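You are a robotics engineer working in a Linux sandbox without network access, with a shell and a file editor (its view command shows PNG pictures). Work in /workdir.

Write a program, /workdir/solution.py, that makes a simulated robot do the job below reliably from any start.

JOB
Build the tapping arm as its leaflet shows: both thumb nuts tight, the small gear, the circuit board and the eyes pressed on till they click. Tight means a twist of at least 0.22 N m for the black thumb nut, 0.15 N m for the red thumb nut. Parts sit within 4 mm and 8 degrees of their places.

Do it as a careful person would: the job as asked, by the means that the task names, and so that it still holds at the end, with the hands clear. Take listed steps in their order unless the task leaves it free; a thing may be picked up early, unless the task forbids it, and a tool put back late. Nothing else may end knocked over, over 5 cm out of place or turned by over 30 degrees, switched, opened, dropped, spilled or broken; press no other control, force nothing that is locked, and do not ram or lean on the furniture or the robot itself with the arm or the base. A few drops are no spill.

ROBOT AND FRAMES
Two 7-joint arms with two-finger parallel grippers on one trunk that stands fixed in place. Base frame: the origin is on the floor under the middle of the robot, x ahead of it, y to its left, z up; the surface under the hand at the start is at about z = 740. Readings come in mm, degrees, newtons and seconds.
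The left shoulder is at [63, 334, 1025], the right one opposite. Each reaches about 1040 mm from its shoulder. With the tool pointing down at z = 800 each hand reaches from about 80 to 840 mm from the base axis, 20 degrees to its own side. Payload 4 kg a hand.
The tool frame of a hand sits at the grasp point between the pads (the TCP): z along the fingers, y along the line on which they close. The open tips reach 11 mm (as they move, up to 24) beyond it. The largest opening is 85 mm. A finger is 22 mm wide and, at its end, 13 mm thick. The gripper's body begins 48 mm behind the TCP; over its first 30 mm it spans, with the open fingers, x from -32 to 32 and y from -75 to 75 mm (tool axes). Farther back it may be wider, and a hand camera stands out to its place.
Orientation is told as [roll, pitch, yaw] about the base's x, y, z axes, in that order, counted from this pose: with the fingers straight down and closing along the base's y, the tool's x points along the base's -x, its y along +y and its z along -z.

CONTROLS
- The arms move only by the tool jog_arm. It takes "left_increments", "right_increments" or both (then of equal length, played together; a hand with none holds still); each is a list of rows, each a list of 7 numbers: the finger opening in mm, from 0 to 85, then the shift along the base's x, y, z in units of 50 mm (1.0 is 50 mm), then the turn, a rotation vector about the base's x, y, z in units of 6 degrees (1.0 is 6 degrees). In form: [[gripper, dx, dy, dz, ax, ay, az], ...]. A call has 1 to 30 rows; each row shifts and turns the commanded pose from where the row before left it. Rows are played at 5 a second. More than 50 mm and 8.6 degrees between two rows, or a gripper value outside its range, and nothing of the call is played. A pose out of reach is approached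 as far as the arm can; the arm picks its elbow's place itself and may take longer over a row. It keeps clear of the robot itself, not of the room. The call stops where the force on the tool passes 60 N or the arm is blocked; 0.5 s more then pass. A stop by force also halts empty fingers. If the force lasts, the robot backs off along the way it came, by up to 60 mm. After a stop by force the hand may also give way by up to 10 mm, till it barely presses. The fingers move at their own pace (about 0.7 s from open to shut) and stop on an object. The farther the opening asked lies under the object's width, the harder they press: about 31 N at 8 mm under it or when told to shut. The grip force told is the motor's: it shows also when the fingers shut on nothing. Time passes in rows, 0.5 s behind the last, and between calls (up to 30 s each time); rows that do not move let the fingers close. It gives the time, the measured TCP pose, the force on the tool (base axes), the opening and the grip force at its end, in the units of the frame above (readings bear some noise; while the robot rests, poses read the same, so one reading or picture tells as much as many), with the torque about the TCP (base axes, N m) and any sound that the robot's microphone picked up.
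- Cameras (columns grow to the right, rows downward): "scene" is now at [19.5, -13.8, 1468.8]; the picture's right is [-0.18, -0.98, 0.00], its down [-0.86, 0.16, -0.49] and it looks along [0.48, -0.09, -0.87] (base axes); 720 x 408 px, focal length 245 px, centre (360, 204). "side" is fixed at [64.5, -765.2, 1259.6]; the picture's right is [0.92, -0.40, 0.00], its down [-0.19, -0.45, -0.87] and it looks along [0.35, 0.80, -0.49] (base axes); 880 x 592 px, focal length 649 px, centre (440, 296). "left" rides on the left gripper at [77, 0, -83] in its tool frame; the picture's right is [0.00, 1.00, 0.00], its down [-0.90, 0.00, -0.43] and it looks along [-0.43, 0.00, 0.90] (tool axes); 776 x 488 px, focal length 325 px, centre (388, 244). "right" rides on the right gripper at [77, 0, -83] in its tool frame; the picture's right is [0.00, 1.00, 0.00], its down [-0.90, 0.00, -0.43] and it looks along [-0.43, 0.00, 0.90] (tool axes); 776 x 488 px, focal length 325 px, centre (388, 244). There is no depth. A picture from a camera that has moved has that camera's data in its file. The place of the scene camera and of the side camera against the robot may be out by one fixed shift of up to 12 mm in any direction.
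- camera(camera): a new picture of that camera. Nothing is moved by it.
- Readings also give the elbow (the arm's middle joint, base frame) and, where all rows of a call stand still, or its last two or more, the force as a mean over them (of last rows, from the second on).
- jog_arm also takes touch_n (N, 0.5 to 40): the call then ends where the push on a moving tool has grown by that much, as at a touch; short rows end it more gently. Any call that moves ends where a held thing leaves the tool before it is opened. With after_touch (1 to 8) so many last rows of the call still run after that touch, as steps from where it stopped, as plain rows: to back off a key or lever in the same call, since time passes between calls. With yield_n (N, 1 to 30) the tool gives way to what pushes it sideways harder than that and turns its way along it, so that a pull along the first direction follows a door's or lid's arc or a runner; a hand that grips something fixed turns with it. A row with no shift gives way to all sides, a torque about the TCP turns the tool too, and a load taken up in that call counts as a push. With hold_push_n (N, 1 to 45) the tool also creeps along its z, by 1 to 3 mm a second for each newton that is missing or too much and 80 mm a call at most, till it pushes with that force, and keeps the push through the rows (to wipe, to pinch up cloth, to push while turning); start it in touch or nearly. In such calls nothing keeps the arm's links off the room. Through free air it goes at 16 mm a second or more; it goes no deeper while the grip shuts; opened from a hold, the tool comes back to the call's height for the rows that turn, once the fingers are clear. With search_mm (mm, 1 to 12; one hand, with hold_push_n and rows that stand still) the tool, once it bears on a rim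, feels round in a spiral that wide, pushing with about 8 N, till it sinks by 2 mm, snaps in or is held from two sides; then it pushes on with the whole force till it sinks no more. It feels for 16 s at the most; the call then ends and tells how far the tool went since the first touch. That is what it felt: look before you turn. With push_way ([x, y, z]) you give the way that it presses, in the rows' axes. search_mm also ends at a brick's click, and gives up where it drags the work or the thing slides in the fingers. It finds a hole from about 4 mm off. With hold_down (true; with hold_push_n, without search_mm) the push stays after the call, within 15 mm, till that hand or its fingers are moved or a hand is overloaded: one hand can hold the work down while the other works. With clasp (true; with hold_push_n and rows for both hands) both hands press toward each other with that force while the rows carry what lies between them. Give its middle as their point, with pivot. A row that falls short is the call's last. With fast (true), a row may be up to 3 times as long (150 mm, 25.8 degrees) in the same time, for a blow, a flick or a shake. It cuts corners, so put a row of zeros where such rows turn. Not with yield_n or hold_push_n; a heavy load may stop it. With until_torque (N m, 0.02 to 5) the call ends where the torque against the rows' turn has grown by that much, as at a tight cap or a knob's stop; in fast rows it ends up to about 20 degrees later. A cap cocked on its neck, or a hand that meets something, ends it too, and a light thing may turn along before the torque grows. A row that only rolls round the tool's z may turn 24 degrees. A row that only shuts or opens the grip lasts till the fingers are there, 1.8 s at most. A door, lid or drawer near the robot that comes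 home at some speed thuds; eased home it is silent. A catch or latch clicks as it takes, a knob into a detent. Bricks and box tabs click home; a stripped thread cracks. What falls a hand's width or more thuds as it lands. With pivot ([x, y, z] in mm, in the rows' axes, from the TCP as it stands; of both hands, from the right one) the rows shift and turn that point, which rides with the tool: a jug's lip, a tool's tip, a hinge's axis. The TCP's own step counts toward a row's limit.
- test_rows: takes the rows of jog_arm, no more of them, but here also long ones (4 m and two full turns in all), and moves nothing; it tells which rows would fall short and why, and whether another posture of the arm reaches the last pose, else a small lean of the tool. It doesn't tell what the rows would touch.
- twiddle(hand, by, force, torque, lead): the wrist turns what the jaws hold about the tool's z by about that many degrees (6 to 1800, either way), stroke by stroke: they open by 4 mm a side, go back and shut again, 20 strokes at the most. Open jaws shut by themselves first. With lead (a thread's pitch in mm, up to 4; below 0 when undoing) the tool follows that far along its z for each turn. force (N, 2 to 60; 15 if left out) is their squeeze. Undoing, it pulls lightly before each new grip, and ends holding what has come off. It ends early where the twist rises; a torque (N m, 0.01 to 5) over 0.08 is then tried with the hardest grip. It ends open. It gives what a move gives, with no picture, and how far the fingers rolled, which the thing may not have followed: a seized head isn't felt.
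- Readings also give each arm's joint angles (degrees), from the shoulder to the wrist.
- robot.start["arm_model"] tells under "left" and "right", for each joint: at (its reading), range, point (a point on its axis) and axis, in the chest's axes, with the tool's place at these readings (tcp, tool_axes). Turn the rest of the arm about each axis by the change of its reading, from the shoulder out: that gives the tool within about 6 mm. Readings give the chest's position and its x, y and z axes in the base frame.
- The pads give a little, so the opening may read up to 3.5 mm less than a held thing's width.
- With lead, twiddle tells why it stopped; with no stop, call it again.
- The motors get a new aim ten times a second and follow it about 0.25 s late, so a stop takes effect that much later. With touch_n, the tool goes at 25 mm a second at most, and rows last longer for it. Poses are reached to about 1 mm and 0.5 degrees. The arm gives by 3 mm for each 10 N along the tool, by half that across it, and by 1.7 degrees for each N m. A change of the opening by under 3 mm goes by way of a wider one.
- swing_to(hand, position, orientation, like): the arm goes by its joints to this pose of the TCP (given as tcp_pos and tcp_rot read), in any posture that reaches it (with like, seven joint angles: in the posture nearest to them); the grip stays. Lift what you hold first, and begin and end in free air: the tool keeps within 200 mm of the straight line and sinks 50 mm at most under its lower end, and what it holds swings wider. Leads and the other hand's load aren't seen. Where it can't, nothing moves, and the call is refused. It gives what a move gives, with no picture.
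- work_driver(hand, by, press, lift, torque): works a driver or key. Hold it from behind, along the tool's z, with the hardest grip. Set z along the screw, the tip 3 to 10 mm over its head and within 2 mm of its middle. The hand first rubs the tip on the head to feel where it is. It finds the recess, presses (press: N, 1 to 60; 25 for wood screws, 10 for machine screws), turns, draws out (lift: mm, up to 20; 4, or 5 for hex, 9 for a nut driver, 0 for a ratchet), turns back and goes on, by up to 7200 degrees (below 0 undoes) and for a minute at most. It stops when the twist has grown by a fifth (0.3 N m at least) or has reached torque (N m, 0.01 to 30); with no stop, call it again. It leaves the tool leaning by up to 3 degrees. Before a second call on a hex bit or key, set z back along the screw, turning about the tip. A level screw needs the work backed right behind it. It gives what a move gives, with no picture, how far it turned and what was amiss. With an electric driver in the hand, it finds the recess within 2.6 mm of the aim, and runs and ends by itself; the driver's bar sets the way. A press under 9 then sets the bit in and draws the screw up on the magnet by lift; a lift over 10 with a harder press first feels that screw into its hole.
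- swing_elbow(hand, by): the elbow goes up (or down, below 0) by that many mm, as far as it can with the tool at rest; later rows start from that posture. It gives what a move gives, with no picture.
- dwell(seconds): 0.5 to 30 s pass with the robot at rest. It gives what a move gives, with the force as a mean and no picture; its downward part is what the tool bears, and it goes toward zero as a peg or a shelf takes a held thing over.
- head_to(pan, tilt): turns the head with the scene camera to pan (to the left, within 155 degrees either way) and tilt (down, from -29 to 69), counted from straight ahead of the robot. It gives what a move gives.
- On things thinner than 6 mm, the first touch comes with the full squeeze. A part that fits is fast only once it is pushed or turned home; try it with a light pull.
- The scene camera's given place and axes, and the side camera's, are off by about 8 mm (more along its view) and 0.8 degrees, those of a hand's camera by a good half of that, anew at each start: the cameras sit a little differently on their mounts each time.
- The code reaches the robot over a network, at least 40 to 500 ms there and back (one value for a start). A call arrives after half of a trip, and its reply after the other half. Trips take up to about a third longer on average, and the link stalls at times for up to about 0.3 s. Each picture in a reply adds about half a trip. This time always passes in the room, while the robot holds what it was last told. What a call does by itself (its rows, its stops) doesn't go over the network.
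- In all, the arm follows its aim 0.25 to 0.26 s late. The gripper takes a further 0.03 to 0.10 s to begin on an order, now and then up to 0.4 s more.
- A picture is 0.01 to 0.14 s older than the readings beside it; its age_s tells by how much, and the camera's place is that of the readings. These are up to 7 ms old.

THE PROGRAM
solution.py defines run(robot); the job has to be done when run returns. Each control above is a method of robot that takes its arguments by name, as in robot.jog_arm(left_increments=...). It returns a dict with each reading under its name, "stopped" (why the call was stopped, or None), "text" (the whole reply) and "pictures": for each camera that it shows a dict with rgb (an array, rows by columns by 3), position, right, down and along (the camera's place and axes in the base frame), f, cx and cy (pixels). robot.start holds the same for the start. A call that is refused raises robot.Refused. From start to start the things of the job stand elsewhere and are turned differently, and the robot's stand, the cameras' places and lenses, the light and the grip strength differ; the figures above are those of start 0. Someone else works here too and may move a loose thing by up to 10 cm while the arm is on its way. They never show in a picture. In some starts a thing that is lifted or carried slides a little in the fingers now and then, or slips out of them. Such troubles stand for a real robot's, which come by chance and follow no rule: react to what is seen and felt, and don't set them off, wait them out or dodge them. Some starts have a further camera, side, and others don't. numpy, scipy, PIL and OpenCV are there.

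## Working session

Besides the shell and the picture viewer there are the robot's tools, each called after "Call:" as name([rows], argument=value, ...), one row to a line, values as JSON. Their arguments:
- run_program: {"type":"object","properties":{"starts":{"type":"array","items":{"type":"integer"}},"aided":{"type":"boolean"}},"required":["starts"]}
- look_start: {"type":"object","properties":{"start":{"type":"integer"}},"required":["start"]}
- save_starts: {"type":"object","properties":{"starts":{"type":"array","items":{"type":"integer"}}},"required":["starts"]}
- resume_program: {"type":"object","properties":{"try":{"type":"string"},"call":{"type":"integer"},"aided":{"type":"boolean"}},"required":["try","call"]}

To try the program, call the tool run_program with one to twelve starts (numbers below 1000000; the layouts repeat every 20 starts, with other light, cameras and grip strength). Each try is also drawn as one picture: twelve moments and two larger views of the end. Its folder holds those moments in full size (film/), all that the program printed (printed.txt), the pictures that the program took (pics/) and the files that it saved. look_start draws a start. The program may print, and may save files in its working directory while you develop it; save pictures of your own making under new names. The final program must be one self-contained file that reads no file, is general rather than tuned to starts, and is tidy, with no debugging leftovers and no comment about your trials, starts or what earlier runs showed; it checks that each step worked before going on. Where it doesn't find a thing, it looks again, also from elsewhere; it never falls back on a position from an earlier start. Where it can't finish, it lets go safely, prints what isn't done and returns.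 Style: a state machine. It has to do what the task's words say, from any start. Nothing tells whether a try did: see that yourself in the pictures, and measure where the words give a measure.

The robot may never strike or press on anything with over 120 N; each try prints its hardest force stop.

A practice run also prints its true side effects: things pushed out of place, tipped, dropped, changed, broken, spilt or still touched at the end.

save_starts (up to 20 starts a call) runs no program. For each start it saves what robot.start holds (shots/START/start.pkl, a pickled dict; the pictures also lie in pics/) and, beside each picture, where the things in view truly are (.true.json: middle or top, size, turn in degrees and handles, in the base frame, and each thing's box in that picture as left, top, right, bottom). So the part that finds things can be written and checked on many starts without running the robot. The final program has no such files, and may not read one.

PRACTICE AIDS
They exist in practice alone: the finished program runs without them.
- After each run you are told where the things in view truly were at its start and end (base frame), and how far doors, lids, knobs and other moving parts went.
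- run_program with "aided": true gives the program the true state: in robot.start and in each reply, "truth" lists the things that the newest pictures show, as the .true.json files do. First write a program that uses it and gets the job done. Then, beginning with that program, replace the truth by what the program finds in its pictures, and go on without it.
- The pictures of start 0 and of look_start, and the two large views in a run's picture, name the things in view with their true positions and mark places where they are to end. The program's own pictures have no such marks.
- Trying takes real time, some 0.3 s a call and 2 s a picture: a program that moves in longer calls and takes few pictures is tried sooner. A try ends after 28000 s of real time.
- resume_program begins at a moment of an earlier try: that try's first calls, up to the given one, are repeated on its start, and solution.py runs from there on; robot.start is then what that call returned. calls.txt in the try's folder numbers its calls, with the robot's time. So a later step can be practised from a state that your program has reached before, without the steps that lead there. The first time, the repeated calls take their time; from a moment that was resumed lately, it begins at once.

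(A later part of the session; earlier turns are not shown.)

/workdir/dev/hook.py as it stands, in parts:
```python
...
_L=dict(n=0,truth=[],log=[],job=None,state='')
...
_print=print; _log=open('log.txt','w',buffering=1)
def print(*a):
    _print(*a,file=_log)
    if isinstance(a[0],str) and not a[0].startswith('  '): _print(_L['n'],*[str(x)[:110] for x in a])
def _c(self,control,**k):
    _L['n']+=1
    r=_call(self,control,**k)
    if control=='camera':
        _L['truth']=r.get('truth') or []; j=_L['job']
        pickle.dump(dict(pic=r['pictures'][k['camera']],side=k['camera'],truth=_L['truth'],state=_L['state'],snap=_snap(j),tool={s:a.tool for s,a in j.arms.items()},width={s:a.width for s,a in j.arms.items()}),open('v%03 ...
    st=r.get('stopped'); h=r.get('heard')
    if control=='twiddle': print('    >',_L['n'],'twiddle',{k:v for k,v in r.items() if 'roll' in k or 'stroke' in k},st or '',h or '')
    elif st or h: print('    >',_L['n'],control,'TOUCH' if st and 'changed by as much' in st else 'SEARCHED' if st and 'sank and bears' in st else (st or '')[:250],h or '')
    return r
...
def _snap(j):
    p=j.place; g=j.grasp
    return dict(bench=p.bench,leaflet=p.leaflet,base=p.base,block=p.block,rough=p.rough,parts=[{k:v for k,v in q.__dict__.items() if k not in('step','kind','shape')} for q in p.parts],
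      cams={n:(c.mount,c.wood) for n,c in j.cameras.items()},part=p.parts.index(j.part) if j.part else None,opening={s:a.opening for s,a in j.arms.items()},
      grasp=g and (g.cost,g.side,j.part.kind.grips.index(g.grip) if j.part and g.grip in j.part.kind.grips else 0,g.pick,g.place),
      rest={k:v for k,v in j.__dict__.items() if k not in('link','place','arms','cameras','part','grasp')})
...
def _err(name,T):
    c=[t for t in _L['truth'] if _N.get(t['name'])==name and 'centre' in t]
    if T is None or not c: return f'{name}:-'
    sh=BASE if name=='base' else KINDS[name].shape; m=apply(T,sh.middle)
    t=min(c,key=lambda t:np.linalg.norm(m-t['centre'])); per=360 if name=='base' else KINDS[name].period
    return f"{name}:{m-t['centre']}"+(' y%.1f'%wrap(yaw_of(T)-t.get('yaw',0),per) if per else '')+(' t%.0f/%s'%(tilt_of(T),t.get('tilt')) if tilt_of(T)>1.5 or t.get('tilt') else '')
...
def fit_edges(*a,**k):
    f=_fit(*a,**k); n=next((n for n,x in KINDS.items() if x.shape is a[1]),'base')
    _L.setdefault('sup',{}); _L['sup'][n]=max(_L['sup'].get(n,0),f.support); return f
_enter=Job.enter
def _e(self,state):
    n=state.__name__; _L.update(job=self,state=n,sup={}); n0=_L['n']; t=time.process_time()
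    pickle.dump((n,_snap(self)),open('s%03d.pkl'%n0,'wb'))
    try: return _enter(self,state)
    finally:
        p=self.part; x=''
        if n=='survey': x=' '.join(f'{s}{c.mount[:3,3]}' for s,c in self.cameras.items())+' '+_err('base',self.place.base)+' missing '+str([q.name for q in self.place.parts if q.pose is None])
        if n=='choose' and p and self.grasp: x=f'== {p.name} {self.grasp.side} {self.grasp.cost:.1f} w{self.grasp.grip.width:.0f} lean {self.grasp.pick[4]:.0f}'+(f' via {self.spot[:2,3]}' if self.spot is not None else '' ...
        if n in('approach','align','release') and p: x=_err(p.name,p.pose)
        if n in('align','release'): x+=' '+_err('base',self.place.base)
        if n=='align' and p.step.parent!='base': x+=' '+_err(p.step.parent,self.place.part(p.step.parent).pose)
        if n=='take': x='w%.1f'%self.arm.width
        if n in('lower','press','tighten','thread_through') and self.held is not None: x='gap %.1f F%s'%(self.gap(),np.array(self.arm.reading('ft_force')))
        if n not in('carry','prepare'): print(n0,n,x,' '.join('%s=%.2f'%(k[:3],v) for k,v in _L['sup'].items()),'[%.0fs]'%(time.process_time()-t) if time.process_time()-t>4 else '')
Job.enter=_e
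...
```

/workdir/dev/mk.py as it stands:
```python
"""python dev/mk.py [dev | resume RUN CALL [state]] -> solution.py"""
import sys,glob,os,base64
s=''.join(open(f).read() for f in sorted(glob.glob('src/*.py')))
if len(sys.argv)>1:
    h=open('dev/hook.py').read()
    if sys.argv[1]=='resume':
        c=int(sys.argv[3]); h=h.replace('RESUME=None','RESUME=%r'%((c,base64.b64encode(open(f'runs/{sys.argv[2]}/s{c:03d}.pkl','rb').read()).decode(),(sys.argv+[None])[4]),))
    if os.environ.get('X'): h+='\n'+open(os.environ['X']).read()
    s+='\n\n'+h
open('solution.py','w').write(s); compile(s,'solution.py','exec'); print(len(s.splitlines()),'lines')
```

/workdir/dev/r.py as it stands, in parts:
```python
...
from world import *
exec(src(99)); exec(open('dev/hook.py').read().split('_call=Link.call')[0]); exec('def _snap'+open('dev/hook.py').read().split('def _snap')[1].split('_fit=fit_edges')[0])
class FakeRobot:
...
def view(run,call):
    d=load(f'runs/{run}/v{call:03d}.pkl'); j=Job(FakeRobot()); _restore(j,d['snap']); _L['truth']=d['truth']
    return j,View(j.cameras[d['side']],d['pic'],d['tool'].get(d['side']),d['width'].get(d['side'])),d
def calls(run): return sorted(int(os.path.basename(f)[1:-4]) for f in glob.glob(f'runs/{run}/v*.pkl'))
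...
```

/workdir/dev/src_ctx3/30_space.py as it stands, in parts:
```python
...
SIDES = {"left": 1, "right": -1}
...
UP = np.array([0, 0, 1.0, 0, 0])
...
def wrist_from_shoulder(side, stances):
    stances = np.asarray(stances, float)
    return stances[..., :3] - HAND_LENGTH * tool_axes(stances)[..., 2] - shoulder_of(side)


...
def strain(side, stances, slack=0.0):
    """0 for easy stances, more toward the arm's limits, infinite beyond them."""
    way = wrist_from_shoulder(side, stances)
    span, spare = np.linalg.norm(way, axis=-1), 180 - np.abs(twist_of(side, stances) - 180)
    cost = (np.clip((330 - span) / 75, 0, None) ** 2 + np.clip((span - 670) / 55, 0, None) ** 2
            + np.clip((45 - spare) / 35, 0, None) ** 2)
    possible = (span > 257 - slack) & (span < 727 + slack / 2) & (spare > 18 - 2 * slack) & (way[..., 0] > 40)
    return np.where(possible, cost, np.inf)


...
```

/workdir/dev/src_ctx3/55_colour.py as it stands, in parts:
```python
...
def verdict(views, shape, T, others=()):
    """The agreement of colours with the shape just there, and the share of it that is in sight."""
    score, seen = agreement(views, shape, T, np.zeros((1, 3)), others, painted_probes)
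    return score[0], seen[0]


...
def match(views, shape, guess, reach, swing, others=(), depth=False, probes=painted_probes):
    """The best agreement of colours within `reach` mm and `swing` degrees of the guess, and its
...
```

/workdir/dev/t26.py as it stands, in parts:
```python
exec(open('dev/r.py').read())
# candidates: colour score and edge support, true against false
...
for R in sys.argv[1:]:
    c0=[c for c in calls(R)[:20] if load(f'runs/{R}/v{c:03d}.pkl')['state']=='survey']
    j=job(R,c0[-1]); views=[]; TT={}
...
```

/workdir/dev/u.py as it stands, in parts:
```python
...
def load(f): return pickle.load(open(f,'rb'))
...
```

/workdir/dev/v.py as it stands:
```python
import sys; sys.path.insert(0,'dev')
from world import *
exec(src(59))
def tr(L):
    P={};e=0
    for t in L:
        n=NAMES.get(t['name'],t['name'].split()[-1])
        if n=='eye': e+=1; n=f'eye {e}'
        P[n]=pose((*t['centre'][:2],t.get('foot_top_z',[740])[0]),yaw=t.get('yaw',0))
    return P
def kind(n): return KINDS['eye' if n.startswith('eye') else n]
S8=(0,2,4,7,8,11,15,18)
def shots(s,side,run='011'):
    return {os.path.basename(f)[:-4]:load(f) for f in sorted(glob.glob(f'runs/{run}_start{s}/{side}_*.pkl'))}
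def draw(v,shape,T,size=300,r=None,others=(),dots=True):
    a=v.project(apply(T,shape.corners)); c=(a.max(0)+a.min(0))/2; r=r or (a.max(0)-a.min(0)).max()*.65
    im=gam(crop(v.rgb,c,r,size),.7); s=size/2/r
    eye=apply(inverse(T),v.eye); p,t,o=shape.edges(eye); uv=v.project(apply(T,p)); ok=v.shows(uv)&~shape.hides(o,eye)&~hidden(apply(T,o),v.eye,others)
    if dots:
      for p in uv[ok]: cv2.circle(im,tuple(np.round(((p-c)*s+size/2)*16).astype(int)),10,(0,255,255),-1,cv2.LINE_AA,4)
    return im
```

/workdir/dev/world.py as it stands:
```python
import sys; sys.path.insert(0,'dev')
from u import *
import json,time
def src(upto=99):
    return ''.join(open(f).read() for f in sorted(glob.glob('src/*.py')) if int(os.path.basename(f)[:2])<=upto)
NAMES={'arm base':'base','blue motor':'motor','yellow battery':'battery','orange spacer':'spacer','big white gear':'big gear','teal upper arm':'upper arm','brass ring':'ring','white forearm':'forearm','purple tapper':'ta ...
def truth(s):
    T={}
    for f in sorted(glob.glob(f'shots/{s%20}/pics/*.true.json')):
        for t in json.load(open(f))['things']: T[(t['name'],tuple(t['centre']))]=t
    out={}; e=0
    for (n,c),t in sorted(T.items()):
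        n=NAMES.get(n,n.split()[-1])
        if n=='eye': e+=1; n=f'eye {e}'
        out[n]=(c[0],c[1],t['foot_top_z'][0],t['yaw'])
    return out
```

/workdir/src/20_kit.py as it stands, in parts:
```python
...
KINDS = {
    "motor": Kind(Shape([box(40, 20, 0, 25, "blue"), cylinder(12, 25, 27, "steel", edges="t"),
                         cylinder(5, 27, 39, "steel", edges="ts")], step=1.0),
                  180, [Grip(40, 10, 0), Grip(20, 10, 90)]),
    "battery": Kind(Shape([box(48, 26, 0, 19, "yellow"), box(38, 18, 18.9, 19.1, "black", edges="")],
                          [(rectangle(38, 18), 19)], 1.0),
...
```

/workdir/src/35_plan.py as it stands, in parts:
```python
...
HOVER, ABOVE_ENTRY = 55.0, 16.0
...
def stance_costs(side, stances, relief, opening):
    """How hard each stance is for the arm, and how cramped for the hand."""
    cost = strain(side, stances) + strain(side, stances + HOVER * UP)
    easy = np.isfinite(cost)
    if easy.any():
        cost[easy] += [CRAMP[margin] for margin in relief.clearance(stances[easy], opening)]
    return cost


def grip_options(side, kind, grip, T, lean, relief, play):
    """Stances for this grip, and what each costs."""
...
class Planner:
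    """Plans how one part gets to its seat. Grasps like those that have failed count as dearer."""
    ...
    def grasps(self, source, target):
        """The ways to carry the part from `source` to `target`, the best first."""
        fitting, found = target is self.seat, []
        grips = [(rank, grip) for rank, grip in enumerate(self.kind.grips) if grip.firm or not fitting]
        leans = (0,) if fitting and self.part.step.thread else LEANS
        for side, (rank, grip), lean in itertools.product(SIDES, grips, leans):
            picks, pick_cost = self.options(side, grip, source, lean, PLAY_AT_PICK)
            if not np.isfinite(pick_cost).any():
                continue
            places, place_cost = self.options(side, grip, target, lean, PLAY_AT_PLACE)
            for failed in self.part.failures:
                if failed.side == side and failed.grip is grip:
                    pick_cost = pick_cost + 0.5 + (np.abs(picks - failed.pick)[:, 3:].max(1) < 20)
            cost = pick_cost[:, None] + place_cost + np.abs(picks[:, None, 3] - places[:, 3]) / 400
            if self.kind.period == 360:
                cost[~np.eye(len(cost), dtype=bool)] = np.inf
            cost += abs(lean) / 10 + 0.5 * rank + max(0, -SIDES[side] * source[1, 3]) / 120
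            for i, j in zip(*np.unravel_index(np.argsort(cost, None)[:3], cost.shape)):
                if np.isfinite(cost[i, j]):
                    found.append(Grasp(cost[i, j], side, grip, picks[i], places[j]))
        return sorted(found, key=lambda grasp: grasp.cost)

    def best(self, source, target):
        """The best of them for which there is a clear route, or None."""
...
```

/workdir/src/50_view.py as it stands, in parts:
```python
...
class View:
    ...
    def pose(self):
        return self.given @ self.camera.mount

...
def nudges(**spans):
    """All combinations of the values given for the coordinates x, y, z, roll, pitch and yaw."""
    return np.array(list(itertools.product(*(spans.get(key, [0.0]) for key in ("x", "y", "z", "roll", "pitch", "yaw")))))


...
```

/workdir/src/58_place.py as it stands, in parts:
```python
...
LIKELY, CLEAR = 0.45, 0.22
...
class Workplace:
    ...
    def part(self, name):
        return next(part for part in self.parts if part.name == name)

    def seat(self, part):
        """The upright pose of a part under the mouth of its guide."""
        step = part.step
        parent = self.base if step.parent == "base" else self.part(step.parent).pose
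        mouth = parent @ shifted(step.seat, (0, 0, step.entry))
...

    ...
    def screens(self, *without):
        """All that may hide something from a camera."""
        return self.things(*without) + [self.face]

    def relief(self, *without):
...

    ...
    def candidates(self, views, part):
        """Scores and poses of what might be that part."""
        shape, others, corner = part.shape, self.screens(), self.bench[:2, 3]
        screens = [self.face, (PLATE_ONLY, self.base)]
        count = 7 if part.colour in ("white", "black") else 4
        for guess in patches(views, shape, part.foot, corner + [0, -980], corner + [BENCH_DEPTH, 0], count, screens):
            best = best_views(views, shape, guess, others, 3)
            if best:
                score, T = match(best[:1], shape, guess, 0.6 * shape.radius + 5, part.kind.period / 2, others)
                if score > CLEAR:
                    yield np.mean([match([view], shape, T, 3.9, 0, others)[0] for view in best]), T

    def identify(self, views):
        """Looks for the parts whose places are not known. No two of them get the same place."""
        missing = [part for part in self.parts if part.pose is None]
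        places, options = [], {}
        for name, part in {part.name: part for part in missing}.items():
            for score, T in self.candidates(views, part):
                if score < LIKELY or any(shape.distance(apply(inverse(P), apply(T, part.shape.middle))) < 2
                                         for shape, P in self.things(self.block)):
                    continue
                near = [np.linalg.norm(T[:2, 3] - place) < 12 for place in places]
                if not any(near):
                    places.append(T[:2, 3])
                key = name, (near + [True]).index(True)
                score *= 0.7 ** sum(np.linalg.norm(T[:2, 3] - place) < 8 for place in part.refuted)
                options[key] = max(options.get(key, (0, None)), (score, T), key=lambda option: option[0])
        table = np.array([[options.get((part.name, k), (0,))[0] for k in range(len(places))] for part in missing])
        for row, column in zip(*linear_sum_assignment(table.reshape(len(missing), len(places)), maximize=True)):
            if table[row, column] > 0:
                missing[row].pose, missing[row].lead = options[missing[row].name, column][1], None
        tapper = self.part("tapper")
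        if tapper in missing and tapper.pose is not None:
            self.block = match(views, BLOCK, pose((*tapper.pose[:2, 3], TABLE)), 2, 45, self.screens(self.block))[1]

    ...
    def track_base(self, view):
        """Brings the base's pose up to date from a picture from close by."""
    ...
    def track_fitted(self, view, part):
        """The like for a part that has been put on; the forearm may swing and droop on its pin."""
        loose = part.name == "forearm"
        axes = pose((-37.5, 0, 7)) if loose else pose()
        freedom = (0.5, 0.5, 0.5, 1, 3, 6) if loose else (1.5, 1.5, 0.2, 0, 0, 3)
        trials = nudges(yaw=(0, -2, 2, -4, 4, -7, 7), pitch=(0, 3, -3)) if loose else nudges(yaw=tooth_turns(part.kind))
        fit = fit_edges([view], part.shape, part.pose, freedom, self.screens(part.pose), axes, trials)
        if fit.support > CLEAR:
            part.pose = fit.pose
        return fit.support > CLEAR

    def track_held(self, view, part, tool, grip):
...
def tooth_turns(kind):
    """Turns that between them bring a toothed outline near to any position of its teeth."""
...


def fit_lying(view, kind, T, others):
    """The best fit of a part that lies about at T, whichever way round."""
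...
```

```bash
cd /workdir && python - <<'E'
def sub(f,a,b):
    s=open(f).read(); assert s.count(a)==1,(f,a,s.count(a)); open(f,'w').write(s.replace(a,b))
sub('src/58_place.py','''                if score > CLEAR:
                    yield np.mean([match([view], shape, T, 3.9, 0, others)[0] for view in best]), T
''','''                score = score > 0.3 and np.mean([match([view], shape, T, 3.9, 0, others)[0] for view in best])
                if score > 0.3:
                    fit = fit_lying(best[0], part.kind, T, others)
                    yield math.sqrt(score * fit.support), fit.pose
''')
sub('src/58_place.py','if score < LIKELY or any(','if score < 0.4 or any(')
sub('dev/hook.py',"""        if n in('approach','align','release') and p: x=_err(p.name,p.pose)
        if n in('align','release'): x+=' '+_err('base',self.place.base)""","""        if n in('approach','align','confirm','verify') and p: x=_err(p.name,p.pose)
        if n in('align','confirm'): x+=' '+_err('base',self.place.base)""")
sub('dev/hook.py',"if n not in('carry','prepare'):","if n not in('carry','prepare','release'):")
sub('dev/hook.py',"    if control=='twiddle':","    if control=='swing_to' and _L['n']>6 or control=='test_rows' and 'short' in r['text']: print('    >',_L['n'],control,r['text'][-200:] if control=='test_rows' else '',_L['job'].link.readings['left_joint angles'],_L['job'].link.readings['right_joint angles'])\n    if control=='twiddle':")
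sub('dev/hook.py',"""    try: return _enter(self,state)
""","""    try: return _enter(self,state)
    except (Setback,Defeat): raise
    except Exception:
        import traceback; _print(traceback.format_exc(),file=_log); raise
""")
sub('dev/hook.py',"        p=self.part; x=''","        p=self.part; x=''; c0=_L['n']")
sub('dev/hook.py',"parts=[{k:v for k,v in q.__dict__.items() if k not in('step','kind','shape')}","parts=[{k:v for k,v in q.__dict__.items() if k not in('step','kind','shape','failures')}")
E
cat > dev/t27.py <<'E'
exec(open('dev/r.py').read())
# post-release pictures: support and colour at the seat; and the same for the next seats still empty
import collections
pos=collections.defaultdict(list); neg=collections.defaultdict(list)
for R in sys.argv[1:]:
    for c in calls(R):
        d=load(f'runs/{R}/v{c:03d}.pkl')
        if d['state']!='release': continue
        j,v,d=view(R,c); P=j.place; P.track_base(v); part=j.part
        def sc(part):
            loose = part.name == "forearm"
            axes = pose((-37.5, 0, 7)) if loose else pose()
            freedom = (0.5, 0.5, 0.5, 1, 3, 6) if loose else (1.5, 1.5, 0.2, 0, 0, 3)
            trials = nudges(yaw=(0, -2, 2, -4, 4, -7, 7), pitch=(0, 3, -3)) if loose else nudges(yaw=tooth_turns(part.kind))
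            f=fit_edges([v], part.shape, part.pose, freedom, P.screens(part.pose), axes, trials)
            return '%d/%d'%(100*f.support,100*verdict([v],part.shape,f.pose,P.screens(part.pose))[0])
        pos[part.name].append(sc(part))
        k=P.parts.index(part)
        for q in P.parts[k+1:k+3]:
            if q.step.parent=='base' or P.part(q.step.parent).fitted:
                old=q.pose; q.pose=P.seat(q)
                if verdict([v],q.shape,q.pose,P.screens(q.pose))[1]>.6: neg[q.name].append(sc(q))
                q.pose=old
for n in KINDS: print(n,'T',*pos[n],' F',*neg[n])
E
time python dev/t27.py 015_start{0,2,3,4,5,6,7,8} 014_start1 014_start13
```

```text
motor T 33/81 49/82 42/86 55/87 56/81 58/86 51/87 44/90 43/84  F 10/27 6/30 16/28 20/23 7/30 6/28 11/30 10/28 12/27 11/27
battery T 61/70 60/72 63/70 66/77 52/79 42/75 66/75 64/72 56/70 62/72  F
board T 67/80 76/86 68/80 69/76 63/71 76/71 66/85 64/87 71/88  F
small gear T 59/82 73/83 70/85 61/82 58/83 66/81 72/84 62/83 62/82  F 15/0 11/0 13/0 13/0 11/0 14/0 15/0 12/0 10/0 12/0
spacer T 67/63 53/26 60/66 60/62 31/57 62/62 78/51 55/65 45/55  F 10/0 2/0 9/0 1/0 12/0 2/0 16/0
big gear T 76/53 80/38 87/50 85/37 75/51 85/59 82/45 69/39  F 6/-12 8/-32 6/10 4/15 8/-29 8/-13 11/-22 5/21 9/-23 7/-26 7/-3 11/-31 7/-18 11/-56
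upper arm T 52/96 51/94 44/84 57/74 50/85 54/97 43/88  F 12/21 9/20 7/22 7/14 7/19 9/21 9/21 7/18 7/15 15/12 6/20 12/21 8/10 9/20 11/21 6/22
ring T 59/80 73/81 59/84 70/83 75/78 67/78 52/79  F 13/0 9/0 10/0 9/0 10/0 6/0 23/0 12/0 11/0 13/0 15/0 11/0 7/0 11/0 22/0
black nut T 48/59 55/61 58/64 52/57  F 8/-3 11/-22 8/0 14/-5 8/-37 21/-16 10/-44 13/-20 10/-41 16/-5 7/-6 15/-2 25/-22 16/-3
forearm T 55/61 50/40 57/40 41/47  F 6/11 10/3 7/9
tapper T 41/33 36/62 22/60 32/69  F 13/15 6/44 4/42 7/39
red nut T 66/85 58/81 54/83 42/84  F 19/0 10/0 15/0 14/0 13/0 17/0 19/0 15/0
eye T 65/30 46/11 57/14 46/40 56/20 71/42 43/2 47/39  F 16/-22 18/9 18/-23 25/-19 23/-23 20/17 27/-15 21/-14 26/-23 14/15 25/10 16/-24 17/-12 22/-4 21/17
real	1m19.594s
user	1m14.431s
sys	0m1.250s
```

```bash
cd /workdir && python - <<'E'
def sub(f,a,b):
    s=open(f).read(); assert s.count(a)==1,(f,a,s.count(a)); open(f,'w').write(s.replace(a,b))
sub('src/58_place.py','''        fit = fit_edges([view], part.shape, part.pose, freedom, self.screens(part.pose), axes, trials)
        if fit.support > CLEAR:
            part.pose = fit.pose
        return fit.support > CLEAR
''','''        others = self.screens(part.pose)
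        fit = fit_edges([view], part.shape, part.pose, freedom, others, axes, trials)
        found = fit.support + 0.2 * verdict([view], part.shape, fit.pose, others)[0] > 0.32
        if found:
            part.pose = fit.pose
        return found
''')
E
cat > dev/offplan.py <<'E'
from world import *
exec(src(58))
def world(s):
    tr=truth(s); P={n:pose(v[:3],yaw=v[3]) for n,v in tr.items()}; Tx,Ty=tr['tapper'][:2]
    w=Workplace(); w.rough=False; w.bench=pose((Tx-150,Ty+710,740)); w.base=P['base']; w.block=pose((Tx,Ty,740))
    w.leaflet=P.get('leaflet',pose((Tx+237,Ty+330,740),yaw=-90))@pose(yaw=90); e=0
    for p in w.parts:
        if p.name=='eye': e+=1
        p.pose=P[p.name if p.name!='eye' else f'eye {e}']
    return w
def plan(w,p):
    out=''
    for _ in range(3):
        g,spot=Planner(p,w.relief(p.pose),w.seat(p)).plan(w.bench)
        if g is None: return out+'NONE',99
        out+=f'{g.side[0]}{g.cost:.1f}'+(f'l{g.pick[4]:.0f}' if g.pick[4] else '')+('' if g.grip.firm else f'[w{g.grip.width:.0f}]')
        if spot is None: return out,g.cost
        out+='>'; p.pose=spot
    return out+'LOOP',99
if __name__=='__main__':
  for s in map(int,sys.argv[1:]):
    t0=time.time(); w=world(s); out=[]
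    for p in w.parts:
        r,c=plan(w,p); p.pose=w.seat(p); p.fitted=True
        if c>3 or '>' in r: out.append(f'{p.name}:{r}')
    print(s,'%.0fs'%(time.time()-t0),' | '.join(out),flush=True)
E
(python dev/offplan.py 0 1 2 3 4 5 6 7 8 9 > /tmp/a.txt 2>&1 &  python dev/offplan.py 10 11 12 13 14 15 16 17 18 19 >/tmp/b.txt 2>&1; wait); cat /tmp/a.txt /tmp/b.txt
```

```text
0 16s red nut:r1.8l-8>r0.2
1 11s battery:l5.1l-16 | motor:r6.9l40
2 12s 
3 14s red nut:r1.4l-8>r0.2 | eye:l3.9
4 16s battery:l4.9l-24 | motor:l1.3>l1.2
5 15s red nut:r1.3l-8>r0.2
6 14s board:l3.9
7 13s board:l4.8l-16 | eye:l3.1
8 42s board:l3.6l-24>l0.6 | upper arm:r3.6l-8[w6]>r1.3
9 12s 
10 11s upper arm:r4.9l32
11 13s red nut:l4.2
12 12s board:l3.4l8 | black nut:r6.3
13 12s battery:l3.3 | upper arm:r3.6l16
14 38s upper arm:r2.3[w6]>l0.5
15 21s battery:l3.2l24 | board:l2.6l16>r0.9 | small gear:l3.3l24 | upper arm:r4.7l32 | black nut:NONE | eye:r3.3l8
16 12s 
17 10s board:l3.9l-8
18 9s motor:l3.7l8 | upper arm:r4.8l24
19 10s forearm:l6.6l8 | eye:r3.1
```

```bash
cd /workdir && cat > dev/t28.py <<'E'
from offplan import *
np.set_printoptions(precision=1,suppress=True,linewidth=200)
w=world(15)
for p in w.parts:
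    if 'nut' in p.name:
        seat=w.seat(p); rel=w.relief(p.pose); print(p.name,p.pose[:3,3],seat[:3,3])
        for side in SIDES:
            for T in(p.pose,seat):
                st,c=grip_options(side,p.kind,p.kind.grips[0],T,0,rel,8); print(side,np.linalg.norm(wrist_from_shoulder(side,st[0])),np.linalg.norm(wrist_from_shoulder(side,st[0]+55*UP)),c.min())
    p.pose=w.seat(p); p.fitted=True
print(w.base[:3,3],w.bench[:3,3],w.leaflet[:3,3])
E
python dev/t28.py; python - <<'E'
import pickle,numpy as np
from scipy.spatial.transform import Rotation as R
d=pickle.load(open('/workdir/shots/15/start.pkl','rb')); print(d['chest position'],d['chest axes'])
for s in range(20):
    d=pickle.load(open(f'/workdir/shots/{s}/start.pkl','rb')); print(s,d['chest position'],end=' ')
E
```

```text
black nut [ 645. -364.  740.] [711.1  42.8 820. ]
left 909.0838162904163 913.8038303853582 inf
left 723.5290657873587 735.4579283853925 inf
right 588.1780215556744 595.447260827483 0.6
right 761.6013082729199 772.9428233374241 inf
red nut [ 749. -344.  740.] [686.4 -64.3 825. ]
left 965.2134309078386 969.697805728314 inf
left 752.6226137086363 764.5048501448799 inf
right 691.0549668477038 697.3046926805434 1.593010866557629
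right 693.9052593709737 706.7753364486655 0.8859956352086134
[677. -16. 740.] [555. 370. 740.] [942. -10. 740.]
[0.0, -0.1, 1025.0] [[1.0, 0.0, 0.0], [0.0, 1.0, 0.0], [0.0, 0.0, 1.0]]
0 [0.1, -0.3, 1024.8] 1 [-0.1, -0.0, 1025.0] 2 [-0.0, -0.1, 1024.7] 3 [-0.0, -0.1, 1024.8] 4 [-0.0, -0.1, 1024.8] 5 [-0.1, 0.1, 1024.9] 6 [-0.0, 0.0, 1024.8] 7 [0.1, 0.0, 1024.8] 8 [0.1, -0.2, 1024.7] 9 [-0.0, -0.1, 1024.8] 10 [-0.2, -0.1, 1024.9] 11 [-0.0, -0.1, 1024.9] 12 [-0.1, 0.1, 1024.9] 13 [0.1, 0.1, 1024.7] 14 [0.1, 0.0, 1024.6] 15 [0.0, -0.1, 1025.0] 16 [0.1, 0.0, 1024.9] 17 [-0.0, -0.2, 1024.8] 18 [0.2, -0.2, 1024.8] 19 [-0.1, -0.1, 1024.8] 
```

```bash
cd /workdir && python - <<'E'
def sub(f,a,b):
    s=open(f).read(); assert s.count(a)==1,(f,a,s.count(a)); open(f,'w').write(s.replace(a,b))
sub('src/30_space.py','(span < 727 + slack / 2)','(span < 730 + slack / 3)')
sub('src/35_plan.py','cost = strain(side, stances) + strain(side, stances + HOVER * UP)','cost = strain(side, stances) + strain(side, stances + 28 * UP)')
sub('src/35_plan.py','''            if not np.isfinite(pick_cost).any():
                continue
            places''','''            pick_cost = pick_cost + strain(side, picks + HOVER * UP) / 4
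            if not np.isfinite(pick_cost).any():
                continue
            places''')
E
python dev/offplan.py 15 && python dev/mk.py dev
```

```text
15 24s battery:l3.2l24 | board:l2.6l16>r0.8 | small gear:l3.3l24 | upper arm:r4.7l32 | black nut:r1.4>l2.4 | eye:r3.3l8
1864 lines
```

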